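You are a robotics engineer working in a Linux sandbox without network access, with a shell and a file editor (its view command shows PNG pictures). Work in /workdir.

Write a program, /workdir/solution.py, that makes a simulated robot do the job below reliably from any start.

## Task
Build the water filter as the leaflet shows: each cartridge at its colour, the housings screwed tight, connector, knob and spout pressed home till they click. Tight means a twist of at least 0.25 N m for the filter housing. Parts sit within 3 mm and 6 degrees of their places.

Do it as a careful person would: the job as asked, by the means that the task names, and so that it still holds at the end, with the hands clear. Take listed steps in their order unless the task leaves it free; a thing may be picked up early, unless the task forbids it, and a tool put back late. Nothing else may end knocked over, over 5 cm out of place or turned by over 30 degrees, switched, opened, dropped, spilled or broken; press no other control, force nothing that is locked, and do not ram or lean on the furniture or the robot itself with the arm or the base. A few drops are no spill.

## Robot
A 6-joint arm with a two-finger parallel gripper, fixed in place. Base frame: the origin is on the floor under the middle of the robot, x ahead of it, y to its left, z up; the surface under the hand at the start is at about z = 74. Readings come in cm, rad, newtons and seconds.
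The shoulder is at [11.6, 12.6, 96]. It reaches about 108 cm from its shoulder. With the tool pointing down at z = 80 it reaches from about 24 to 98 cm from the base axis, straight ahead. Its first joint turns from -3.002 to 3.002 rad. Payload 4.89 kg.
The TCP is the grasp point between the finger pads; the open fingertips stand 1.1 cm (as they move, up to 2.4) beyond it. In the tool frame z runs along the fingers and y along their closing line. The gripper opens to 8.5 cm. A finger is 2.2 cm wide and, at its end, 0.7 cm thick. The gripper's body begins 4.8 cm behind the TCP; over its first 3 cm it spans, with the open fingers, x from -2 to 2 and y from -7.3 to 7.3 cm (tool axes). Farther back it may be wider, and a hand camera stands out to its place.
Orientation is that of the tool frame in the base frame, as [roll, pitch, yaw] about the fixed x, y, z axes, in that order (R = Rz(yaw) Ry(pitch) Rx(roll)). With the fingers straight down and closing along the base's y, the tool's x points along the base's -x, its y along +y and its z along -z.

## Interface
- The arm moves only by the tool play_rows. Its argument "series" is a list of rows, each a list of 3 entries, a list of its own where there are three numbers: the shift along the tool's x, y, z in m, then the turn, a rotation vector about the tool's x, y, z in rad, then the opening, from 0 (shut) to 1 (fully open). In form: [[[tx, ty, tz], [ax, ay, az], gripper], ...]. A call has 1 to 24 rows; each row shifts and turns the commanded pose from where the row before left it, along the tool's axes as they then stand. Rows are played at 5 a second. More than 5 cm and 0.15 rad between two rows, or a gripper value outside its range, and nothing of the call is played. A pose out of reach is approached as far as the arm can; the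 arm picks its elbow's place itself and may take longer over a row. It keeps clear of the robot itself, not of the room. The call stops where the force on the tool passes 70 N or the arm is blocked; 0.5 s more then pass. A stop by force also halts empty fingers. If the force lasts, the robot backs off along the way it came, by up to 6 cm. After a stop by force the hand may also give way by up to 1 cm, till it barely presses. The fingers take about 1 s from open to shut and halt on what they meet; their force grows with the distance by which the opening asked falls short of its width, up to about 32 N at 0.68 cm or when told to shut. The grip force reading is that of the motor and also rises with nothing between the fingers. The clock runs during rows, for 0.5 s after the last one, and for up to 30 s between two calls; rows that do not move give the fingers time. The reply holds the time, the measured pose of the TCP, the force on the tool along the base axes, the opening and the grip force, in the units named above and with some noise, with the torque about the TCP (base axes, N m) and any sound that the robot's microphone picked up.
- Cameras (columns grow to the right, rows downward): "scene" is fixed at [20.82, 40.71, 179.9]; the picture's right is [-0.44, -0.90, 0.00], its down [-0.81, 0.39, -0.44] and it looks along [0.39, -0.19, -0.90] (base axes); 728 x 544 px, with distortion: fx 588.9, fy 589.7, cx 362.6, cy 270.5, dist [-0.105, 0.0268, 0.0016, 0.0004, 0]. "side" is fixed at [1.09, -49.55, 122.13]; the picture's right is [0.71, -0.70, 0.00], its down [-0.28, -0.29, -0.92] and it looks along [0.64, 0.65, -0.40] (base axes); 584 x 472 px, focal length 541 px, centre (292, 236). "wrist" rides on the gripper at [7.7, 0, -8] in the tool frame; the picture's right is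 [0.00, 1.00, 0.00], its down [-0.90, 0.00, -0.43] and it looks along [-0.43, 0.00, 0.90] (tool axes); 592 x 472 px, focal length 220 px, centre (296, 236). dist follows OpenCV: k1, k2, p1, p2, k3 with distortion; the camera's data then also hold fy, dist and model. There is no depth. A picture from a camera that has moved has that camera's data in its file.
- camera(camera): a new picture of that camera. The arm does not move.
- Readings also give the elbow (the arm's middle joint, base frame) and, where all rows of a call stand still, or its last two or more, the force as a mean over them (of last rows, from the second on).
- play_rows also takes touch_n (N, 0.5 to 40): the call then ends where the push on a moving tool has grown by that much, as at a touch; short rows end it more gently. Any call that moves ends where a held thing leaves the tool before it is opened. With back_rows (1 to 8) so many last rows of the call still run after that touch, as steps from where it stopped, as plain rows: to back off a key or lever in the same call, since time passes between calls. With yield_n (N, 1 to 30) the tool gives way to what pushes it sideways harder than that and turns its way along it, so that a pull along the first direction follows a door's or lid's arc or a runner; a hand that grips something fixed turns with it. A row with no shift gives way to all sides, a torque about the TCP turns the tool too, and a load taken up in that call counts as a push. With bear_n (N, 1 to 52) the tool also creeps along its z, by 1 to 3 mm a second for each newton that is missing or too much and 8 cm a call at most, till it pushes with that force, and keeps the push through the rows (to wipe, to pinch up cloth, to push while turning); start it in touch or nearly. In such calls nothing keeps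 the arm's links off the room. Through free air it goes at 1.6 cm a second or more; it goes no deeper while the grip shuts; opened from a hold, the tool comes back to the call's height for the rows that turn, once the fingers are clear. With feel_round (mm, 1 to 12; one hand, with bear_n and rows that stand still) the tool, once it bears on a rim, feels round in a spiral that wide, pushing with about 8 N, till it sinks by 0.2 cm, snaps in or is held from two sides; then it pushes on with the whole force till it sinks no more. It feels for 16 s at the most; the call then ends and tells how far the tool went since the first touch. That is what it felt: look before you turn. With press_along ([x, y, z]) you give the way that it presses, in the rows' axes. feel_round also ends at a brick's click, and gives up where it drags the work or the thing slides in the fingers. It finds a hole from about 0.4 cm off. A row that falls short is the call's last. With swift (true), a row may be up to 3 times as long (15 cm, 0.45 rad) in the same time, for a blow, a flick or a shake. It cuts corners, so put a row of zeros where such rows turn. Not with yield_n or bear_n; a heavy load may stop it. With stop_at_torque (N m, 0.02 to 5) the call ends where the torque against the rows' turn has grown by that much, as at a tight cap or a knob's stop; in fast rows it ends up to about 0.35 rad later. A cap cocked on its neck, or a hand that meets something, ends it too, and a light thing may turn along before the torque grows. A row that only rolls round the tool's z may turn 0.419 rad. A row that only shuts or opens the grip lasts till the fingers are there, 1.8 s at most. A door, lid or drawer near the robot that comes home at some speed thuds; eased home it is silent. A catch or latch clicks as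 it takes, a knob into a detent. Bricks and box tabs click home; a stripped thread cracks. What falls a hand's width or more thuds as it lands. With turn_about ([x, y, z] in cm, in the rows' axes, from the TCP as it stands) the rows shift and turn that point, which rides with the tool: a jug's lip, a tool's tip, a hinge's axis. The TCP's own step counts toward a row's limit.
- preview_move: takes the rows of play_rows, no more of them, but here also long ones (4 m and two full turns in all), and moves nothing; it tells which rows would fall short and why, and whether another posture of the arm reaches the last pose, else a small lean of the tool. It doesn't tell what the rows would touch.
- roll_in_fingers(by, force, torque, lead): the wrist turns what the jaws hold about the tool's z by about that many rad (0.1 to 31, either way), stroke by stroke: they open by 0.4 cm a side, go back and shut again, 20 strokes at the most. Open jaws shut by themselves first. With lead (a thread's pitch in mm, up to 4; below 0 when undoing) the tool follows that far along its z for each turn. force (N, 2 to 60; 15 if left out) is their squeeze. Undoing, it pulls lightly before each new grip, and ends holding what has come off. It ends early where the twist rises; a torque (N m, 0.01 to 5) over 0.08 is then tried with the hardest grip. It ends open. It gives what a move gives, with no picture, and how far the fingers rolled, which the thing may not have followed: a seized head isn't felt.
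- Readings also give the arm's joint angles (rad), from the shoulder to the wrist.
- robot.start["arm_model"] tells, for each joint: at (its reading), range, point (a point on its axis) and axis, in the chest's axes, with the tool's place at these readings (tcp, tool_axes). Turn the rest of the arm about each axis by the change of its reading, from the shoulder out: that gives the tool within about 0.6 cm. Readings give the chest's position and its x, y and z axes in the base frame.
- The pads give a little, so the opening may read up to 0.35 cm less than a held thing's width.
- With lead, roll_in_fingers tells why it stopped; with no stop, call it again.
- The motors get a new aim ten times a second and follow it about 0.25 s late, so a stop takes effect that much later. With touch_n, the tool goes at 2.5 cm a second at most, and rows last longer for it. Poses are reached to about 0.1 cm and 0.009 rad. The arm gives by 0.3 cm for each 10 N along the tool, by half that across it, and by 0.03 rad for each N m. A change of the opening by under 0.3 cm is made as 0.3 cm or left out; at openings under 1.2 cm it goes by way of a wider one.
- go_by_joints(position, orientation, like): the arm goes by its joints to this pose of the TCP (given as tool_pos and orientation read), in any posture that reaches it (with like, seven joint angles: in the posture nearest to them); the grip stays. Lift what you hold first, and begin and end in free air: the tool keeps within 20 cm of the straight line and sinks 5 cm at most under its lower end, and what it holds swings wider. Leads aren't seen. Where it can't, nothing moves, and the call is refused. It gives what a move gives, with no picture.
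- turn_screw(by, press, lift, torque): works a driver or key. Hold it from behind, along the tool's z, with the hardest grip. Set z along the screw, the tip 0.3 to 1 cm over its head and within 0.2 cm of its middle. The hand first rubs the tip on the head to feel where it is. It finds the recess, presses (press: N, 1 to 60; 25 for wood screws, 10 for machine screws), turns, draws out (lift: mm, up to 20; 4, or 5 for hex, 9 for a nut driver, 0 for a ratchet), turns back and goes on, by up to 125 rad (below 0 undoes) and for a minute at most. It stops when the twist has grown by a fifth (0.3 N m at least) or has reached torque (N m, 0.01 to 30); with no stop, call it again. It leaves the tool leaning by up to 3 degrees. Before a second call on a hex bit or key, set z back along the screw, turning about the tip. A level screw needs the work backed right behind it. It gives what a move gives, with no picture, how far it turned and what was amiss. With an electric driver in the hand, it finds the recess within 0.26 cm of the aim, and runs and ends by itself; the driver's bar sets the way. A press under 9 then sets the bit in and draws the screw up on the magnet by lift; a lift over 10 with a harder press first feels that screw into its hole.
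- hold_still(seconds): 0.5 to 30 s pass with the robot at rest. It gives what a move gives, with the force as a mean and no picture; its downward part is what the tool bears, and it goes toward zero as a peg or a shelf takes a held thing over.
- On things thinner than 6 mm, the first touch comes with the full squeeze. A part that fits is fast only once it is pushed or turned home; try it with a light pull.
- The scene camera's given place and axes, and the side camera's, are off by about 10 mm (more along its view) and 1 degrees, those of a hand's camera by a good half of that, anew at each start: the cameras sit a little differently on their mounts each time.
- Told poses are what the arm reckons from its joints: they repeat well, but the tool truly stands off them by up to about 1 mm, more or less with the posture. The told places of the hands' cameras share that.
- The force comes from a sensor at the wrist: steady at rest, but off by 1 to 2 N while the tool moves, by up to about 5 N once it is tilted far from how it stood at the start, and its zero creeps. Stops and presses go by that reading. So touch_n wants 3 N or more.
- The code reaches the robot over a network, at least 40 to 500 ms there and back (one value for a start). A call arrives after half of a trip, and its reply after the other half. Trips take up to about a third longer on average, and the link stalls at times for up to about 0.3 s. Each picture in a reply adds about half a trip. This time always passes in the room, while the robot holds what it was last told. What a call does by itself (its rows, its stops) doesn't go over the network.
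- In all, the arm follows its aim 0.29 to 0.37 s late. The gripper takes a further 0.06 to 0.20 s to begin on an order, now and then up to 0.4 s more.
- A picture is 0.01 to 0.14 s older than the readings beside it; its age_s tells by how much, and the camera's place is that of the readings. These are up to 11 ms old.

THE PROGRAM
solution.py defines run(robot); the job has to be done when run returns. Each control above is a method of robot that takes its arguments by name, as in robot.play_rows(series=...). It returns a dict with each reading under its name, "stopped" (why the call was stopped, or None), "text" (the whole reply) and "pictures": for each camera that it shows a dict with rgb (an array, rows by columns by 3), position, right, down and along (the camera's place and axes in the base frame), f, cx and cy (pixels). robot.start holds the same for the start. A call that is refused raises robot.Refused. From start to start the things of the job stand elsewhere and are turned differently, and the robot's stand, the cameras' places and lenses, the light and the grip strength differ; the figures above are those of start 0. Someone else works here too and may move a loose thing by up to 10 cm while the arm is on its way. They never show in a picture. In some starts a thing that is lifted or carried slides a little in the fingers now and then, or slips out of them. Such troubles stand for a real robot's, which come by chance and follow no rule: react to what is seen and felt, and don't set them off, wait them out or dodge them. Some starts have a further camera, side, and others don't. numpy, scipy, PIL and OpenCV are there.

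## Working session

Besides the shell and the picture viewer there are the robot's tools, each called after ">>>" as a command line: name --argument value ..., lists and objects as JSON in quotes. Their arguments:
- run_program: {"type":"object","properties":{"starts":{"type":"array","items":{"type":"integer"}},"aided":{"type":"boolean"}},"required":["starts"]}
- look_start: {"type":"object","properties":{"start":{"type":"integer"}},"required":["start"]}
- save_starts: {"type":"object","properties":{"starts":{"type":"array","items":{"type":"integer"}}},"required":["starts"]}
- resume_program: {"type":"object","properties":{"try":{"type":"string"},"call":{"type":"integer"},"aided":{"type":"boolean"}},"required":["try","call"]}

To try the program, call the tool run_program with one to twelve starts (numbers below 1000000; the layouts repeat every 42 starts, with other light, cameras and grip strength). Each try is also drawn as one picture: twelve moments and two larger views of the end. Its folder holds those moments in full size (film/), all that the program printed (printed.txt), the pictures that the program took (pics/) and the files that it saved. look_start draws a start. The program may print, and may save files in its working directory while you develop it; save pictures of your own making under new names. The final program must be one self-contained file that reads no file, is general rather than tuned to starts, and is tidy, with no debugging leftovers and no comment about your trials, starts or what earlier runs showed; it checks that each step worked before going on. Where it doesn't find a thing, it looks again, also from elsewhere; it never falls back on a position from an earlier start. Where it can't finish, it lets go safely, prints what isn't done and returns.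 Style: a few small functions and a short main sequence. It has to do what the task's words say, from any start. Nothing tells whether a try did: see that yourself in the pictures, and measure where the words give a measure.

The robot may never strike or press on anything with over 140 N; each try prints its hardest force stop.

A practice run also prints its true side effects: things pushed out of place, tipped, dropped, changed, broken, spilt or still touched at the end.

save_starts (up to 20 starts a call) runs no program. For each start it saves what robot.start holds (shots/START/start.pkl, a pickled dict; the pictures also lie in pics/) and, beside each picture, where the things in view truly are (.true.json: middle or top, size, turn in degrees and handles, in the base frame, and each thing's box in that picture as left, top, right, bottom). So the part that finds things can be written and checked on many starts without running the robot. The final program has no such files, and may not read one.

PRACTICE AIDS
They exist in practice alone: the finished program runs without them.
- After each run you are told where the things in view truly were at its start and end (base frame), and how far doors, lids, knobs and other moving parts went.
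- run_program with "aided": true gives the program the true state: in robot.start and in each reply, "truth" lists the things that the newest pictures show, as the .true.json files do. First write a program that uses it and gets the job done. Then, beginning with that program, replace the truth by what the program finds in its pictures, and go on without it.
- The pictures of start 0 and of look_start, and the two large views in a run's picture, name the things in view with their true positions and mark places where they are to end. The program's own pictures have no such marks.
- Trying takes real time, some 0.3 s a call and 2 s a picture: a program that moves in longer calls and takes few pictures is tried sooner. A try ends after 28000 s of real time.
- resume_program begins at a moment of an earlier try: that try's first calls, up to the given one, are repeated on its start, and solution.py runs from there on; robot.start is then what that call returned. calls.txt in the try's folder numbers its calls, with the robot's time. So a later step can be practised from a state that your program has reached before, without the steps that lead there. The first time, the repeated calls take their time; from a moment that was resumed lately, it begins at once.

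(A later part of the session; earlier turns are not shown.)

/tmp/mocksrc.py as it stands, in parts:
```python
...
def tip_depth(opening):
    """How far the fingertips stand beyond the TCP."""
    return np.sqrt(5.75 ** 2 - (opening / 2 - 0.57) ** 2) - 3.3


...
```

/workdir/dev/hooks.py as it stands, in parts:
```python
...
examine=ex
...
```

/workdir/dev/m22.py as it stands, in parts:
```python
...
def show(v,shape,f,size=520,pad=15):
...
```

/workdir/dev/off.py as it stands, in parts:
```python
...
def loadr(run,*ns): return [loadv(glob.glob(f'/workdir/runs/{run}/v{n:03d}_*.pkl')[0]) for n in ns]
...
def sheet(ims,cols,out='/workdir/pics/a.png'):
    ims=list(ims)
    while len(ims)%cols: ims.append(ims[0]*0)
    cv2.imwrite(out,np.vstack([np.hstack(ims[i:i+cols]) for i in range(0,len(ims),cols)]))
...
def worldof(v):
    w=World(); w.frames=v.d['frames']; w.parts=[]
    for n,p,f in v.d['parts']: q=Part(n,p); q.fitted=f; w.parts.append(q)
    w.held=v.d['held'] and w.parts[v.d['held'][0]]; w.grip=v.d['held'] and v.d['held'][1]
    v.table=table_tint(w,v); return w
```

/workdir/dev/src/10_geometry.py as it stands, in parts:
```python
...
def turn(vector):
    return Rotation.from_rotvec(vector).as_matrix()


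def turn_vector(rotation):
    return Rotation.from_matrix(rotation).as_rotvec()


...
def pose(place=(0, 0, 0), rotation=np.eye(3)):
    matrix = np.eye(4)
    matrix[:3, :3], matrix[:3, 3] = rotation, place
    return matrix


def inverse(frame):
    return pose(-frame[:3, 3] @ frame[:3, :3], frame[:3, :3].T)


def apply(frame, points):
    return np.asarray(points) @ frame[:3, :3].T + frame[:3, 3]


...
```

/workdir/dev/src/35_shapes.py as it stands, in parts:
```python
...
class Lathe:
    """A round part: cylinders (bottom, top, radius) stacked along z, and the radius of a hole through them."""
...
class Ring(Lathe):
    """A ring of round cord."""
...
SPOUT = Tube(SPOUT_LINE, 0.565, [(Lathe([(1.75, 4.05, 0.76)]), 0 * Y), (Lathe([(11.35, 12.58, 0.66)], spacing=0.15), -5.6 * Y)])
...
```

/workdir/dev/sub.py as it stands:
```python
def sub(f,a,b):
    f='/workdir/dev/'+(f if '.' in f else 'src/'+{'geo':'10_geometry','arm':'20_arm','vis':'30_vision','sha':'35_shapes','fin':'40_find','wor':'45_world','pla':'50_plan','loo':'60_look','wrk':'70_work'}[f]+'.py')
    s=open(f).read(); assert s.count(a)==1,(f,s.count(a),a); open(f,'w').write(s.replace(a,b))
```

```bash
cd /workdir; cat dev/hooks.py dev/x1.py dev/x2.py dev/mock.py dev/off.py dev/m21.py dev/m22.py dev/m23.py; ls runs
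```

```text
import pickle, time, traceback, functools
np.set_printoptions(suppress=True, linewidth=200)
LOG=open('log.txt','w'); JOB=[None]; SHOT=[0]; TAG=['']; CAM=[{}]
def fmt(x):
    if isinstance(x,np.ndarray): return '['+' '.join(f'{v:.2f}' for v in x.ravel())+']'
    return f'{x:.2f}' if isinstance(x,(float,np.floating)) else str(x)
def log(*a): print(*map(fmt,a),file=LOG,flush=True)
def now(): return JOB[0].arm.reply['t']
def loc(p): return apply(inverse(JOB[0].world.frames['base']),p)
def deg(a,b): return float(np.degrees(angle_between(a,b)))
TRUE={'housing':'filter housing','seal':'housing seal','spout':'filter spout'}
def true_of(part):
    L=[t for t in CAM[0].get('truth') or [] if TRUE.get(part.name,part.name) in t['name']]
    if not L: return ''
    c=apply(part.pose,[0,-2.8,8]) if part.name=='spout' else part.place
    t=min(L,key=lambda t:np.linalg.norm(np.array(t['centre'])-c))
    return 'err'+fmt((c-t['centre'])@JOB[0].world.frames['base'][:3,:3])+f" t{deg(part.axis,Z):.0f}/{t['tilt']}"
def wrap(name,after=None,before=None,cls=None):
    f=getattr(cls,name) if cls else globals()[name]
    @functools.wraps(f)
    def g(*a,**k):
        old=TAG[0]
        if not cls: TAG[0]=name
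        pre=before(*a,**k) if before else None
        try: r=f(*a,**k)
        except Setback as e:
            if not getattr(e,'told',0): e.told=1; log(now(),'SETBACK',name,e); print(int(now()),str(e)[:70])
            raise
        finally: TAG[0]=old
        if after: after(r,pre,*a,**k)
        return r
    setattr(cls,name,g) if cls else globals().__setitem__(name,g)
def saved(v,pre,job):
    SHOT[0]+=1; p=dict(CAM[0]['pictures']['wrist']); p['rgb']=cv2.imencode('.png',p['rgb'])[1]
    w=job.world
    pickle.dump(dict(pic=p,mount=job.mount,tool=job.arm.pose,opening=job.arm.opening,truth=CAM[0].get('truth'),new=1,t=now(),frames=w.frames,
        parts=[(q.name,q.pose,q.fitted) for q in w.parts],held=job.held and (w.parts.index(job.held),job.grip)),open(f'v{SHOT[0]:03d}_{TAG[0]}.pkl','wb'))
ERR=open('err.txt','w')
def played(r,pre,arm,poses,**k):
    print(arm.reply['t'],TAG[0],len(poses),*k,bool(r),fmt(poses[-1][:3,3]-pre[:3,3]),fmt(arm.pose[:3,3]-poses[-1][:3,3]),(turn_vector(arm.pose[:3,:3]@poses[-1][:3,:3].T)*1000).round(0),file=ERR,flush=True)
    if k or r:
        p=arm.reply; extra=[l[:(28 if "changed by as much" in l else 150)] for l in p['text'].split('\n') if l and not l.startswith(('t:','tool_pos','orient','contact','wrist_t','opening','gripper_f','joint','elbow','chest','mean f'))]
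        log('   ',p['t'],TAG[0],*[f'{a[:5]}={b}' for a,b in k.items() if a!='press_along'],'at',loc(arm.pose[:3,3]),'F',np.array(p['contact_force']),'Tz',p['wrist_torque'][2],'w',p['opening'],*extra)
wrap('__init__',lambda r,p,job,robot:JOB.__setitem__(0,job),cls=Job); wrap('snap',saved,cls=Job); wrap('play',played,lambda arm,*a,**k:arm.aim,cls=Arm)
wrap('calibrate',lambda r,p,job,*a:log(now(),'cal',r[1],job.mount[:3,3]))
wrap('take_stock',lambda r,p,job:log(now(),'stock',job.mount[:3,3],list(job.world.frames),*[f'{q.name[:4]}{q.score:.2f}' for q in job.world.parts]))
wrap('inspect',lambda r,p,job,part:log(now(),f'#{SHOT[0]} inspect',part.name,bool(r),loc(part.place),'moved',part.place-p,true_of(part)),lambda job,part:part.place.copy())
wrap('plan_grasp',lambda g,p,w,part,st:log(now(),'grasp',round(time.process_time()-p),'s cost',g.cost,*([] if g.tool is None else ['slant',np.degrees(np.arctan2(g.grip[0,2],-g.grip[2,2])),'lean',deg(g.tool[:3,2],-Z),'gap',g.gap,'seats',g.seats,'roll',roll_of(g.tool)])),lambda *a:time.process_time())
wrap('pick',lambda r,p,job,g,v:log(now(),'picked w',job.arm.opening,job.grip[:3,3]-g.grip[:3,3]))
SCORE=[0]
def ex(name,guess,views,*a,_f=examine,**k):
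    r=_f(name,guess,views,*a,**k); SCORE.append(r); return r
examine=ex
def fg(r,p,job,view): log(now(),f'#{SHOT[0]} inhand',max(q.score for q in SCORE[p[1]:]),job.grip[:3,3]-p[0][:3,3],'deg',deg(job.grip[:3,2],p[0][:3,2]),true_of(job.held))
wrap('follow_grip',fg,lambda job,view:(job.grip.copy(),len(SCORE)))
MATCH=[0]
def ft(*a,_f=fit,**k):
    r=_f(*a,**k); MATCH[0]=r[1]; return r
fit=ft
wrap('follow_base',lambda r,p,job,*a,**k:log(now(),'base',float(MATCH[0]),(inverse(p)@job.world.frames['base'])[:3,3],np.degrees(bearing((inverse(p)@job.world.frames['base'])[:3,0]))),lambda job,*a,**k:job.world.frames['base'])
wrap('insert',lambda r,p,job,st,goal:log(now(),'inserted short',short_of(job,goal),((job.arm.pose@job.grip)[:3,3]-goal[:3,3])[:2]))
wrap('confirm',lambda r,p,job,st,part:log(now(),f'#{SHOT[0]} CONFIRMED',st.name,SCORE[-1].score,loc(SCORE[-1].place)-st.home,'deg',deg(SCORE[-1].axis,Z),true_of(part)))
for n in ('find_base','survey','search_near','search_everywhere','refind_base','recover','set_down','screw','drop_seal','line_up','let_go','choose_grasp','fetch'):
    wrap(n,None,(lambda n:lambda *a,**k:log(now(),n) if n not in('choose_grasp','fetch','let_go','line_up') else None)(n))
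_run=run
class Spy:
    def __init__(s,r): s.r=r
    def __getattr__(s,n): return getattr(s.r,n)
    def camera(s,**k): CAM[0]=s.r.camera(**k); return CAM[0]
def run(robot):
    robot=Spy(robot)
    try: _run(robot); print('end',int(now()),'cpu',int(time.process_time()))
    except Exception: log(traceback.format_exc()); print(traceback.format_exc()[-300:])
def tighten(job):
    a=job.arm
    for k in range(14):
        if roll_of(a.aim)>2.85:
            a.grip(6.3); a.roll(-3,.41); a.grip(0)
        a.roll(.12,.06,bear_n=12); a.play([a.aim]*3)
        log('   twist',roll_of(a.pose),a.reply['wrist_torque'][2],np.array(a.reply['contact_force']),a.pose[2,3],[(t['centre'],t['yaw']) for t in a.reply.get('truth',[]) if 'base' in t['name']],a.reply['text'][-60:].replace('\n',' ') if 'heard' in a.reply['text'] else '')
        if abs(a.reply['wrist_torque'][2])>.7: break
def run(robot):
    job=Job(robot); mode=MODE(robot); log('mode',mode)
    steps=[STEPS[k] for k in mode]
    take_stock(job)
    for st in steps:
        for attempt in range(3):
            try:
                if attempt: recover(job)
                fit_part(job,st); break
            except Setback: pass
        else:
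            try: recover(job)
            except Setback: pass
            for p in job.world.parts:
                if p.name==st.name and np.linalg.norm(p.place-apply(job.world.frames['base'],st.home))<2: p.fitted=True
def MODE(robot):
    k=int(robot.start['pictures']['wrist']['rgb'].sum())%3
    return [[0,1,2,3,4],[12,13,14,15,3],[0,3,6,9]][k]
"""kinematic mock: tests planning and control flow on known worlds"""
import sys,glob,pickle,os,time
SRC=''.join(open(f).read() for f in sorted(glob.glob('/workdir/dev/src/*.py')))
open('/tmp/mocksrc.py','w').write(SRC); exec(compile(SRC,'/tmp/mocksrc.py','exec'))
np.set_printoptions(suppress=True,precision=2,linewidth=170)
class Refused(Exception): pass
class Mock:
    Refused=Refused
    def __init__(s):
        s.p=pose([55,-7,109],hand_down(0)); s.w=8.5; s.t=0; s.job=None; s.calls=0; s.pics=0; s.twist=0; s.width=0; s.minclear=(9,0)
        s.start=s.reply(); c=s.p@pose([7.7,0,-8],np.array([[0,1,0],[-.9,0,-.43],[-.43,0,.9]]).T)
        s.start['pictures']={'wrist':dict(position=c[:3,3],right=c[:3,0],down=c[:3,1],along=c[:3,2])}
    def reply(s,stop=None,text=''):
        return dict(t=s.t,tool_pos=s.p[:3,3].tolist(),orientation=Rotation.from_matrix(s.p[:3,:3]).as_euler('xyz').tolist(),opening=s.w,text=text,stopped=stop,wrist_torque=[0,0,-.5 if s.twist>19 else 0],contact_force=[0,0,0])
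    def play_rows(s,series,**k):
        s.calls+=1; s.t+=.8
        assert 1<=len(series)<=24
        for sh,ro,g in series:
            assert np.linalg.norm(sh)<=.05 and 0<=g<=1
            assert np.linalg.norm(ro)<=.15 or (np.linalg.norm(ro[:2])<1e-6 and np.linalg.norm(sh)<1e-6 and abs(ro[2])<=.419),(sh,ro)
            s.p=s.p@pose(np.array(sh)*100,turn(ro)); s.t+=max(.2,np.linalg.norm(sh)*40*('touch_n' in k))
            if overreach(s.p)>0.5 or abs(roll_of(s.p))>3.0: print('   OUT OF REACH',overreach(s.p),roll_of(s.p),[f.name for f in __import__('traceback').extract_stack()[-6:-1]])
            if 'touch_n' in k and s.job.held:
                low=apply(s.p@s.job.grip,s.job.held.shape.outline(100*X)[0])[:,2].min()-s.job.world.frames['base'][2,3]
                if low<0: s.p[2,3]-=low; return s.reply('touch')
            w=g*8.5
            if w<s.width<=s.w+.01: w=s.width
            s.t+=abs(w-s.w)/8; s.w=w
            if 'stop_at_torque' in k:
                s.twist+=ro[2]; s.p[2,3]-=ro[2]*.3/6.283
                if s.twist>20: return s.reply('twist')
        if 'feel_round' in k:
            s.p[2,3]-=short_of(s.job,GOAL[0]); s.t+=5; return s.reply(None,'heard: snap')
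        return s.reply()
class FV:
    def __init__(s,job): s.tool=job.arm.pose; s.eye=(s.tool@job.mount)[:3,3]
def snap(job):
    job.robot.pics+=1; job.robot.t+=.4
    if job.held: job.held.pose=job.arm.pose@job.grip
    return FV(job)
Job.snap=snap
examine=lambda name,guess,*a,**k:Part(name,guess,.9)
polish=lambda w,p,v:Part(p.name,p.pose,.9)
colour_match=lambda *a:1
follow_base=lambda *a,**k:True
follow_grip=lambda *a,**k:None
forget_the_gone=lambda *a,**k:[]
GOAL=[0]; NOTE=[]
def wrap(name,pre):
    f=globals()[name]
    def g(*a,**k):
        pre(*a,**k)
        try: return f(*a,**k)
        except Setback as e:
            if not getattr(e,'told',0): e.told=1; print('   SETBACK',name,CUR[0],e,flush=True); NS[0]+=1; assert NS[0]<3
            raise
    globals()[name]=g
CUR=['']; NS=[0]
def prepick(job,g,v):
    job.robot.width=KINDS[g.part.name].width; job.robot.twist=0
    sl=np.degrees(np.arctan2(g.grip[0,2],-g.grip[2,2])); ln=np.degrees(angle_between(g.tool[:3,2],-Z))
    if not g.seats or g.cost>4: NOTE.append(f"{g.part.name[:4]}:{'seat' if g.seats else 'up' if g.goal[2,2]>.5 else 'lie'} c{g.cost:.0f} b{sl:.0f} l{ln:.0f}{'n' if g.gap<1 else ''}")
wrap('pick',prepick); wrap('insert',lambda job,st,goal:GOAL.__setitem__(0,goal))
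for n in ('inspect','line_up','set_down','confirm','choose_grasp'): wrap(n,lambda *a,**k:0)
wrap('fit_part',lambda job,st:CUR.__setitem__(0,st.name))
_pg=plan_grasp
def plan_grasp(w,p,st):
    t=time.time(); g=_pg(w,p,st)
    if time.time()-t>6 or g.tool is None: print('   plan',p.name,round(time.time()-t),'s',g.cost,flush=True)
    return g
def load(s):
    w=World(); w.frames,P=pickle.load(open(f'/workdir/dev/worlds/{s}.pkl','rb')); w.parts=[Part(*p) for p in P]; return w
if __name__=='__main__':
  for s in sys.argv[1:]:
    r=Mock(); NOTE.clear(); t=time.time()
    def take_stock(job): job.world=load(s); job.surveyed=True; r.job=job
    NS[0]=0
    try: run(r)
    except AssertionError: pass
    print(s,'sim',round(r.t),'calls',r.calls,'pics',r.pics,'cpu',round(time.time()-t),' | '.join(NOTE),flush=True)
import sys,glob,pickle,os
sys.path.insert(0,'/workdir')
for f in sorted(glob.glob('/workdir/dev/src/*.py')): exec(open(f).read())
np.set_printoptions(suppress=True,precision=3,linewidth=170)
def loadv(f):
    d=pickle.load(open(f,'rb')); p=dict(d['pic']); p['rgb']=cv2.imdecode(p['rgb'],1)
    v=View(p,d['tool'],d['mount'] if 'new' in d else inverse(d['tool'])@camera_pose(p)@d['mount'],d['opening']); v.truth=d.get('truth'); v.off=d.get('off'); v.name=f; v.d=d; return v
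def loadr(run,*ns): return [loadv(glob.glob(f'/workdir/runs/{run}/v{n:03d}_*.pkl')[0]) for n in ns]
def tru(v,name,near=None):
    L=[t for t in v.truth if name in t['name']]
    if near is not None: L.sort(key=lambda t:np.linalg.norm(np.array(t['centre'])-near))
    return L
def onz(v,px,z):
    d=v.pose[:3,:3]@np.r_[(np.array(px)-v.centre)/v.focal,1]; return v.eye+d*(z-v.eye[2])/d[2]
def tri(vs,pxs):
    A=np.zeros((3,3));b=np.zeros(3)
    for v,px in zip(vs,pxs):
        d=unit(v.pose[:3,:3]@np.r_[(np.array(px)-v.centre)/v.focal,1]); M=np.eye(3)-np.outer(d,d); A+=M; b+=M@v.eye
    return np.linalg.solve(A,b)
def crop(v,items,size=400,pad=12,dots=True,gamma=.7):
    P=[apply(f,s.outline(apply(inverse(f),v.eye))[0]) for s,f in items]; P=np.vstack(P); px=v.project(P)
    c=(px.max(0)+px.min(0))/2; h=(px.max(0)-px.min(0)).max()/2+pad; k=size/(2*h)
    M=np.array([[k,0,size/2-k*c[0]],[0,k,size/2-k*c[1]]])
    im=cv2.warpAffine((255*(v.rgb/255.)**gamma).astype('u1'),M,(size,size),flags=cv2.INTER_CUBIC)[:,:,::-1].copy()
    if dots:
        for p,ok in zip(px,v.shows(P)):
            if ok: cv2.circle(im,tuple(np.round((M@np.r_[p,1])*16).astype(int).tolist()),14,(0,255,255),-1,cv2.LINE_AA,4)
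    return im
def sheet(ims,cols,out='/workdir/pics/a.png'):
    ims=list(ims)
    while len(ims)%cols: ims.append(ims[0]*0)
    cv2.imwrite(out,np.vstack([np.hstack(ims[i:i+cols]) for i in range(0,len(ims),cols)]))
def dimfit(make,p0,sd,cases,slack,reaches=(4,3,2,2,1.5,1.5,1.2)):
    """cases: list of [frame, views]; alternates pose and dimensions jointly by finite differences"""
    p=np.array(p0,float); sd=np.array(sd,float); f0=[c[0].copy() for c in cases]; tot=np.zeros(len(p)+6*len(cases))
    S=np.diag(1/np.square(np.r_[sd,np.concatenate([c[2] if len(c)>2 else slack for c in cases])]))
    from scipy.spatial import cKDTree
    for reach in reaches:
        sh=make(p); shs=[make(p+0.01*e) for e in np.eye(len(p))]; O=[];W=[];J=[]
        for ci,c in enumerate(cases):
            f=c[0]
            for v in c[1]:
                eye=apply(inverse(f),v.eye); P,T,Ou,pol=sh.outline(eye); seen=v.shows(apply(f,P))
                if seen.sum()<5: continue
                o,w,sl=edge_equations(sh,f,v,reach); P=P[seen]; mv=sl[:,:3]@f[:3,:3]
                j=np.zeros((len(o),len(tot))); j[:,len(p)+6*ci:len(p)+6*ci+6]=sl[:,:6]
                for k,s2 in enumerate(shs):
                    P2,T2=s2.outline(eye)[:2]; d,ix=cKDTree(np.c_[P2,T2]).query(np.c_[P,T[seen]]); D=P2[ix]-P; D-=T2[ix]*(D*T2[ix]).sum(1)[:,None]
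                    j[:,k]=np.where(np.linalg.norm(D,axis=1)<0.025,(D*mv).sum(1)/0.01,0)
                O.append(o);W.append(w);J.append(j)
        O,W,J=map(np.concatenate,(O,W,J)); ch=np.zeros(len(tot))
        for sc in np.array([1,.5,.3,.3])*reach:
            t=.5*W/(1+((O-J@ch)/sc)**2)**2; H=J.T@(J*t[:,None])+S; ch=np.linalg.solve(H,J.T@(t*O)-S@tot)
        tot+=ch; p=p+ch[:len(p)]
        for ci,c in enumerate(cases):
            d=ch[len(p)+6*ci:][:6]; c[0]=pose(c[0][:3,3]+d[:3],turn(d[3:])@c[0][:3,:3])
    print('dims',p,'sd',np.sqrt(np.diag(np.linalg.inv(H)))[:len(p)],'match',round(np.mean(W*(abs(O-J@ch)<.9)),2))
    return p
def loadrun(d,pat='*'): return [loadv(f) for f in sorted(glob.glob(f'{d}/v*_{pat}.pkl'))]
def rundir(s): return sorted(glob.glob(f'/workdir/runs/*_start{s}'))[-1]
def truths(V):
    T={}
    for v in V:
        for t in v.truth or []: T[(t['name'],tuple(t['centre']))]=t
    return list(T.values())
def basepose(T):
    b=[t for t in T if 'base' in t['name']][0]; return pose([*b['centre'][:2],TABLE],turn(np.radians(b['yaw'])*Z))
def mosaic(V,F,x0,x1,y0,y1,k,z=0.5):
    xs,ys=np.meshgrid(np.arange(x0,x1,1/k),np.arange(y1,y0,-1/k)); P=apply(F,np.stack([xs,ys,0*xs+z],-1))
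    best=np.full(xs.shape,1e9); out=np.zeros((*xs.shape,3),'u1')
    for v in V:
        px=v.project(P); d=np.linalg.norm(P-v.eye,axis=-1)+1e9*~(v.shows(P)&(px[...,1]<400)); m=d<best; best[m]=d[m]
        out[m]=(255*sample(v.image,px)**1.5).clip(0,255).astype('u1')[m]
    return out[:,:,::-1].copy()
def survey(s):
    V=loadrun(rundir(s)); T=truths(V); B=basepose(T)
    B=fit(Wire(*NECK_RIMS,*SMALL_RIMS),B,V[:4],[1,1,.15,.003,.003,.05],(3,2,1.5,1.5))[0]
    return V,T,B
def rel(B,f):
    r=inverse(B)@f; return np.r_[r[:3,3],np.degrees(bearing(r[:3,0]))].round(2)
def draw(v,items,gamma=.8):
    im=(255*(v.rgb/255.)**gamma).astype('u1')[:,:,::-1].copy()
    for s,f in items:
        P=apply(f,s.outline(apply(inverse(f),v.eye))[0])
        for p in v.project(P)[v.shows(P)]: cv2.circle(im,tuple(np.round(p*16).astype(int).tolist()),12,(0,0,255),-1,cv2.LINE_AA,4)
    return im
_S={}
def survey(s):
    if s in _S: return _S[s]
    V=loadrun(rundir(s)); T=truths(V); B=basepose(T)
    B,m,mount=fit(Wire(*NECK_RIMS,*SMALL_RIMS),B,V,[1,1,.15,.003,.003,.05],(5,4,4,3,3,2,1.5,1.5),V[0].d['mount'])
    return V,T,B
NAME={'filter housing':'housing','housing seal':'seal','hose connector':'connector','spout collar':'collar','filter spout':'spout'}
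def kindof(t):
    n=t['name']; return NAME.get(n,'cap' if 'cap' in n else n)
def furnish(V,B):
    w=World(); w.frames['base']=B; yaws=np.arange(-.4,.41,.025)
    for n,lo,hi in (('seal board',(-45,-15),(-20,25)),('spout board',(20,-15),(45,25)),('leaflet',(-20,6),(20,30)),('basket',(45,-15),(72,25)),('wall',(-80,0),(-46,1))):
        w.frames[n]=find_wire(FURNISHINGS[n][0],V,Plan(B,lo,hi,.4),yaws)[0]
    return w
def scene(s):
    V,T,B=survey(s); f=f'/tmp/w{s}.pkl'
    if os.path.exists(f): w=World(); w.frames=pickle.load(open(f,'rb'))
    else: w=furnish(V,B); pickle.dump(w.frames,open(f,'wb'))
    for v in V: v.table=table_tint(w,v)
    o=B[:3,3]-basepose(T)[:3,3]
    G=[(kindof(t),np.array(t['centre'])+o,t['tilt']) for t in T if 'base' not in t['name']]+[('knob',apply(w.frames['spout board'],[-5,-1,1.9]),0)]
    return V,G,w
def worldof(v):
    w=World(); w.frames=v.d['frames']; w.parts=[]
    for n,p,f in v.d['parts']: q=Part(n,p); q.fitted=f; w.parts.append(q)
    w.held=v.d['held'] and w.parts[v.d['held'][0]]; w.grip=v.d['held'] and v.d['held'][1]
    v.table=table_tint(w,v); return w
from off import *
class J: pass
def inhand(v,grip=None):
    w=worldof(v); j=J(); j.held=w.held; j.grip=w.grip if grip is None else grip; j.arm=J(); j.arm.opening=v.opening; j.held.pose=v.tool@j.grip; g0=j.grip.copy()
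    follow_grip(j,v); s=examine(j.held.name,j.held.pose,[v],slack=[.01]*6,reaches=(1.5,)).score
    print(v.name[-25:],round(s,2),j.grip[:3,3]-g0[:3,3],np.degrees(turn_vector(j.grip[:3,:3]@g0[:3,:3].T))); return j,g0
if __name__=='__main__':
    ims=[]
    V=loadr('015_start0',40,41)
    for v in V:
        j,g=inhand(v,V[0].d['held'][1]); ims.append(crop(v,[(SPOUT,j.held.pose)],400,15))
    for v in loadr('015_start0',24,28,29):
        j,g=inhand(v); ims+=[crop(v,[(CONNECTOR,v.tool@g)],400,15,dots=False),crop(v,[(CONNECTOR,j.held.pose)],400,15)]
    sheet(ims[:8],4)
from m21 import *
def show(v,shape,f,size=520,pad=15):
    im=crop(v,[(shape,f)],size,pad,dots=False)
    P,T,O,pol=shape.outline(apply(inverse(f),v.eye)); Pw=apply(f,P); px=v.project(Pw)
    c=(px.max(0)+px.min(0))/2; h=(px.max(0)-px.min(0)).max()/2+pad; k=size/(2*h); ok=v.shows(Pw)
    n,o,s=find_edges(v,Pw[ok],T[ok]@f[:3,:3].T,O[ok]@f[:3,:3].T,pol[ok],3)
    for p,nn,oo,ss in zip(px[ok],n,o,s):
        a=(p-c)*k+size/2; b=(p+nn*oo-c)*k+size/2
        cv2.line(im,tuple((a*16).astype(int).tolist()),tuple((b*16).astype(int).tolist()),(0,0,255),1,cv2.LINE_AA,4)
        cv2.circle(im,tuple((a*16).astype(int).tolist()),18,(0,255,255) if ss>.03 else (255,0,0),-1,cv2.LINE_AA,4)
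    return im
if __name__=='__main__':
    V=loadr('015_start0',39,40,41); g=V[1].d['held'][1]; ims=[]
    for v in V[1:]:
        worldof(v); ims.append(show(v,SPOUT,v.tool@g)); p=examine('spout',v.tool@g,[v],slack=[.1,.1,.1,.04,.04,.01],reaches=(7,5,4,3,2,1.5)); print(p.score,colour_match('spout',p.pose,[v]),(inverse(v.tool)@p.pose-g)[:3,3])
    ims.append(show(v,SPOUT,p.pose))
    sheet(ims,3)
from m22 import *
def cases_of(name,runs):
    out=[]
    for r in runs:
        F=sorted(glob.glob(f'/workdir/runs/{r}/v*.pkl'))
        for k,f in enumerate(F):
            if f.endswith('_pick.pkl'):
                v=loadv(F[k+1]); w=worldof(v)
                if w.held and w.held.name==name:
                    V=[loadv(x) for x in F[k-2:k+1]]; p=worldof(V[2]).parts[v.d['held'][0]]
                    out.append(([p.pose,V,[.3,.3,.3,.1,.1,.1]],[v.tool@w.grip,[v],[.15,.15,.15,.05,.05,.05]]))
    return out
if __name__=='__main__':
    C=cases_of('seal',['015_start1','015_start2','015_start5','015_start31'])
    dimfit(lambda p:Ring(*p),[2.55,.2],[.1,.1],[c[0] for c in C],None)
    dimfit(lambda p:Ring(*p),[2.55,.2],[.1,.1],[c[1] for c in C],None)
    for c in C: print((inverse(c[1][1][0].tool)@c[1][0])[:3,2:].T.ravel())
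    C=cases_of('connector',['015_start0'])
    mk=lambda p:Lathe([(p[0],p[1],p[2]),(p[3],p[4],p[5]),(p[1],p[3],p[6])],spacing=.15)
    P=dimfit(mk,[-1.95,-.83,.47,.35,1.92,.43,.92],[.1,.01,.1,.1,.1,.1,.1],[c[k] for c in C for k in (0,1)],None,(6,5,4,3,2,2,1.5,1.5))
    sheet([show(v,mk(P),c[k][0],400) for c in C for k in (0,1) for v in c[k][1]],4)
002_start1
005_start0
006_start0
006_start23
006_start31
007_start31
008_start31
009_start31
010_start12
010_start31
011_start126
011_start127
011_start128
011_start129
011_start130
011_start131
011_start132
011_start133
011_start134
011_start135
011_start136
011_start137
012_start0
012_start12
012_start23
012_start31
013_start31
014_start2
014_start31
015_start0
015_start1
015_start2
015_start3
015_start31
015_start5
```

```bash
cd /workdir; ls runs/015_start0 | head -80 | tr '\n' ' '; echo; cut -c1-230 runs/015_start0/log.txt | tail -62
```

```text
calls.txt err.txt film film.png log.txt pics printed.txt solution.py v001_find_base.pkl v002_calibrate.pkl v003_calibrate.pkl v004_calibrate.pkl v005_survey.pkl v006_survey.pkl v007_survey.pkl v008_survey.pkl v009_survey.pkl v010_survey.pkl v011_survey.pkl v012_survey.pkl v013_survey.pkl v014_survey.pkl v015_inspect.pkl v016_inspect.pkl v017_pick.pkl v018_line_up.pkl v019_line_up.pkl v020_confirm.pkl v021_inspect.pkl v022_inspect.pkl v023_pick.pkl v024_set_down.pkl v025_inspect.pkl v026_inspect.pkl v027_pick.pkl v028_line_up.pkl v029_line_up.pkl v030_confirm.pkl v031_inspect.pkl v032_inspect.pkl v033_pick.pkl v034_line_up.pkl v035_line_up.pkl v036_confirm.pkl v037_inspect.pkl v038_inspect.pkl v039_pick.pkl v040_line_up.pkl v041_line_up.pkl 
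    116.70 insert bear_=25 feel_=3 at [16.05 -1.80 5.61] F [0.20 -0.20 -0.20] Tz 0.03 w 2.76 the tool went since the first touch: [-0.08, -0.03, -0.12] heard: snap stopped in row 4: it sank and bears again, or is held from two sid
116.70 inserted short -0.06 [-0.04 -0.03]
120.10 #20 CONFIRMED knob 0.88 [0.03 -0.07 -0.06] deg 0.83 
126.00 #22 inspect connector True [22.96 -14.84 0.85] moved [-0.01 -0.04 -0.03] err[0.10 0.05 -0.11] t94/90
126.00 grasp 1 s cost 17.21 slant -90.00 lean 9.28 gap 1.50 seats False roll 0.86
    139.60 pick touch=4 at [22.90 -15.13 3.21] F [-0.10 -0.30 0.20] Tz 0.00 w 3.24
142.80 picked w 1.76 [0.02 0.00 -0.01]
142.80 set_down
150.30 #24 inhand 0.65 [0.17 -0.02 -0.01] deg 7.26 err[0.07 -0.05 -0.04] t97/85
    154.80 set_down touch=3 at [-11.74 -21.32 3.29] F [0.40 -0.10 1.40] Tz 0.02 w 1.76 stopped in row 7: the force on the tool changed by as much as was asked; the commanded pose now lies on the row's line, as far along as the too
164.10 #26 inspect connector True [-12.49 -21.03 0.81] moved [-0.05 0.55 -0.14] err[-0.06 0.12 -0.14] t89/90
164.10 grasp 3 s cost 7.98 slant -42.00 lean 46.63 gap 1.50 seats True roll -0.09
    176.40 pick touch=4 at [-13.21 -20.23 2.68] F [0.60 0.50 1.50] Tz 0.05 w 3.35
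179.80 picked w 1.76 [-0.05 0.00 -0.02]
184.90 #28 inhand 0.57 [-0.00 -0.05 0.11] deg 4.73 err[0.00 0.30 0.02] t5/2
184.90 base 0.70 [0.04 -0.03 -0.03] -0.03
187.10 #29 inhand 0.49 [-0.01 -0.00 0.00] deg 0.34 err[-0.05 0.32 -0.02] t0/3
187.10 base 0.52 [0.02 0.01 0.03] -0.03
    194.10 insert touch=4 at [-16.16 -1.95 7.00] F [1.00 0.40 0.20] Tz -0.05 w 1.76 stopped in row 5: the force on the tool changed by as much as was asked; the commanded pose now lies on the row's line, as far along as the tool g
    201.60 insert bear_=25 feel_=3 at [-16.17 -1.86 5.44] F [0.60 0.70 -0.70] Tz -0.08 w 1.76 the tool went since the first touch: [0.05, 0.0, -0.68] heard: snap stopped in row 4: it sank and bears again, or is held from two sides
201.60 inserted short -0.16 [0.23 0.09]
205.30 #30 CONFIRMED connector 0.72 [0.01 0.06 0.02] deg 0.85 err[-0.03 0.01 -0.02] t0/0
213.40 #32 inspect collar True [32.07 -13.89 0.67] moved [-0.03 -0.03 0.06] err[0.08 0.02 -0.01] t0/0
213.40 grasp 2 s cost 1.63 slant -0.00 lean 0.00 gap 1.50 seats True roll -0.63
    226.50 pick touch=4 at [32.12 -13.91 2.59] F [0.50 -0.10 0.50] Tz 0.01 w 4.88
229.50 picked w 3.41 [-0.04 0.00 -0.01]
233.20 #34 inhand 0.64 [0.04 -0.01 -0.02] deg 0.38 err[0.04 0.03 0.00] t1/0
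233.20 base 0.95 [-0.01 -0.04 0.00] -0.06
235.40 #35 inhand 0.66 [0.02 -0.01 0.00] deg 0.90 err[-0.00 0.01 0.04] t1/0
235.40 base 0.93 [-0.01 -0.02 -0.00] -0.09
    243.00 insert touch=4 at [11.93 1.71 6.69] F [0.30 0.00 0.10] Tz -0.01 w 3.41
    245.20 insert touch=4 at [11.96 1.69 5.39] F [0.60 0.00 0.60] Tz 0.01 w 3.41 stopped in row 6: the force on the tool changed by as much as was asked; the commanded pose now lies on the row's line, as far along as the tool got
245.20 inserted short 0.10 [0.07 0.01]
248.60 #36 CONFIRMED collar 0.68 [-0.04 0.16 0.06] deg 2.11 err[0.00 -0.14 -0.06] t0/0
254.80 #38 inspect spout True [42.74 -2.08 0.91] moved [0.10 0.12 0.01] err[-0.05 0.05 -0.29] t4/4
254.80 grasp 0 s cost 0.40 slant 0.00 lean 4.27 gap 1.50 seats True roll -0.66
    264.20 pick touch=4 at [42.77 -3.05 14.24] F [0.30 0.10 0.50] Tz 0.00 w 2.68
267.40 picked w 1.16 [-0.02 0.00 -0.03]
270.70 #40 inhand 0.69 [-2.92 -0.00 0.62] deg 16.02 err[-0.06 1.34 0.03] t16/1
270.70 base 0.91 [-0.03 0.01 0.02] 0.11
273.30 #41 inhand 0.82 [0.01 -0.00 -0.01] deg 0.44 err[0.02 1.23 -0.43] t0/15
273.30 base 0.88 [-0.01 0.03 -0.01] -0.05
    279.20 insert touch=4 at [12.00 2.70 18.54] F [0.00 -0.20 0.70] Tz 0.01 w 1.16
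    281.60 insert touch=4 at [12.01 2.70 17.30] F [0.60 -0.50 1.60] Tz -0.01 w 1.16 stopped in row 7: the force on the tool changed by as much as was asked; the commanded pose now lies on the row's line, as far along as the tool g
    299.30 insert bear_=22 feel_=3 at [12.21 2.75 17.11] F [3.00 1.20 8.10] Tz -0.02 w 1.16 the tool went since the first touch: [0.05, -0.17, -0.17]
299.30 SETBACK insert the spout did not go home
299.30 recover
Traceback (most recent call last):
  File "solution.py", line 1502, in run
    try: _run(robot); print('end',int(now()),'cpu',int(time.process_time()))
         ~~~~^^^^^^^
  File "solution.py", line 1418, in run
    if attempt: recover(job)
                ~~~~~~~^^^^^
  File "solution.py", line 1455, in g
    try: r=f(*a,**k)
           ~^^^^^^^^
  File "solution.py", line 1377, in recover
    set_down(job, pose(bench(job.world, part) - part.shape.bottom * Z, rotation))
                                                ^^^^^^^^^^^^^^^^^
AttributeError: 'Tube' object has no attribute 'bottom'
```

```bash
cd /workdir; grep -l twist runs/015_*/log.txt; for f in $(grep -l twist runs/015_*/log.txt); do echo $f; grep -n -A60 "inspect housing" $f | cut -c1-220 | tail -48; done
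```

```text
runs/015_start3/log.txt
runs/015_start3/log.txt
41:177.20 #34 inspect housing True [27.65 7.37 5.95] moved [0.01 -0.04 -0.11] err[-0.04 -0.08 -0.13] t0/0
42-177.20 grasp 1 s cost 1.94 slant -0.00 lean 0.01 gap 1.50 seats True roll 0.20
43-    186.50 pick touch=4 at [27.67 7.36 10.33] F [-0.70 -0.20 1.10] Tz 0.00 w 6.83
44-189.40 picked w 5.32 [-0.01 0.00 0.09]
45-192.80 #36 inhand 0.64 [0.02 0.01 -0.10] deg 0.54 err[0.08 -0.12 -0.09] t1/0
46-192.80 base 0.84 [0.01 -0.04 0.02] 0.12
47-194.50 #37 inhand 0.63 [0.00 0.01 -0.03] deg 0.29 err[0.10 -0.14 -0.01] t0/0
48-194.50 base 0.84 [-0.02 0.00 0.00] -0.02
49-    198.70 insert touch=4 at [-11.24 0.13 19.94] F [-0.60 -0.10 0.10] Tz 0.02 w 5.32
50-    203.30 insert touch=4 at [-11.25 0.14 13.33] F [-0.20 -0.50 1.00] Tz 0.01 w 5.32 stopped in row 19: the force on the tool changed by as much as was asked; the commanded pose now lies on the row's line, as far alon
51-203.30 inserted short 0.06 [0.08 0.02]
52-205.80 screw
53-    215.80 screw bear_=6 stop_=0.2 at [-11.14 0.01 12.77] F [-2.40 -4.90 7.30] Tz 0.08 w 5.36
54-    228.90 screw bear_=6 stop_=0.2 at [-11.19 0.00 12.31] F [-1.50 -4.70 5.40] Tz 0.04 w 5.32
55-    242.10 screw bear_=6 stop_=0.2 at [-11.13 0.01 11.80] F [-0.40 -5.10 6.50] Tz 0.05 w 5.29
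56-    253.60 screw bear_=6 stop_=0.2 at [-11.34 0.13 11.54] F [1.80 0.50 -0.40] Tz -0.32 w 5.32 stopped in row 9: the torque grew by the amount asked; the commanded pose is now the measured one
57-    255.00 screw bear_=12 at [-11.34 0.16 11.51] F [-2.80 -1.80 12.10] Tz 0.80 w 5.29
58-   twist -0.48 0.75 [-3.70 -1.30 12.40] 85.44 [([57.2, 19.5, 76.6], -80.0)] 
59-260.20 #38 CONFIRMED housing 0.33 [-0.04 0.07 -1.12] deg 1.45 err[0.04 -0.02 -0.07] t0/0
```

```bash
cd /workdir/dev; python3 - <<'E'
from sub import sub
sub('sha','SEAL = Lathe([(-0.2, 0.2, 2.75)], hole=2.35)','SEAL = Ring(2.6, 0.24)')
sub('sha','CONNECTOR = Lathe([(-1.95, -0.83, 0.5), (0.35, 1.92, 0.49), (-0.83, 0.35, 0.92)], spacing=0.15)','CONNECTOR = Lathe([(-2.03, -0.83, 0.5), (0.32, 1.86, 0.43), (-0.83, 0.32, 0.89)], spacing=0.15)')
sub('sha','PORT + 0.83 * Z, 1.12, 25','PORT + 0.83 * Z, 1.2, 25')
sub('pla','(-2.62, 2.62)','(-2.49, 2.49)')
E
cat > m24.py <<'E'
from m22 import *
V=loadr('015_start0',39,40,41); g=V[1].d['held'][1]
for v in V[1:]:
    worldof(v); t=tru(v,'filter spout')[0]; print(t)
v=V[1]; tool=v.tool
pinch=pose(apply(tool,(tip_depth(1.16)-1)*Z),tool[:3,:3])
axes=np.kron(np.eye(2),tool[:3,:3]); 
def spread(f,k):
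    S=axes@np.diag(np.square([.12*k,.02,.1*k,.006,.04*k,.006]))@axes.T
    L=np.eye(6); r=f[:3,3]-pinch[:3,3]; L[:3,3:]=-np.cross(np.eye(3),r)
    L[:3,3:]=np.cross(np.eye(3),r).T
    return L@S@L.T
R=[]
for dz in np.arange(-.5,3,.5):
  for dx in (-.5,0,.5):
    for ry in (-.2,-.1,0,.1,.2):
        f=pinch@pose([dx,0,dz],turn(ry*Y))@inverse(pinch)@tool@g
        p=examine('spout',f,[v],slack=spread(f,2),reaches=(6,4,3,2,1.5))
        d=inverse(pinch)@p.pose@inverse(tool@g)@pinch
        R.append((p.score,d[0,3],d[2,3],np.degrees(turn_vector(d[:3,:3])[1]),p.pose))
R.sort(key=lambda r:-r[0])
for r in R[:40:2]: print(np.round(r[:4],2))
sheet([show(v,SPOUT,tool@g),show(v,SPOUT,R[0][4]),cv2.resize(v.rgb[:,:,::-1],(520,520))],3)
E
timeout 200 python3 m24.py
```

```text
{'name': 'filter spout', 'centre': [56.6, 8.1, 90.2], 'size': [1.6, 7.2, 16.1], 'yaw': -83.0, 'tilt': 1, 'foot_top_z': [82.1, 98.3]}
{'name': 'filter spout', 'centre': [55.8, 8.1, 88.6], 'size': [1.6, 7.2, 16.1], 'yaw': -83.0, 'tilt': 15, 'foot_top_z': [79.9, 97.2]}
[ 0.76  0.61  1.79 -0.74]
[0.72 0.66 1.98 3.42]
[0.7  0.56 2.36 7.49]
[ 0.68  0.71  1.48 -4.01]
[  0.67   0.65   1.05 -12.85]
[ 0.65  0.6   2.49 10.44]
[ 0.62  0.64  2.51 11.39]
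[ 0.62  0.63  1.97 11.64]
[ 0.61  0.73  1.68 -0.44]
[  0.6   -0.53   0.57 -13.54]
[ 0.6  -0.43  1.5   4.96]
[ 0.58  0.72  0.9  -4.44]
[ 0.58 -0.47  0.84 -9.64]
[0.55 0.   1.08 4.05]
[0.54 0.42 2.   8.88]
[  0.54  -0.54   0.1  -13.58]
[ 0.53 -0.35  1.13  7.67]
[ 0.52 -0.48  1.35 -4.15]
[  0.52   0.61   2.49 -10.3 ]
[  0.51   0.63   1.99 -10.18]
```

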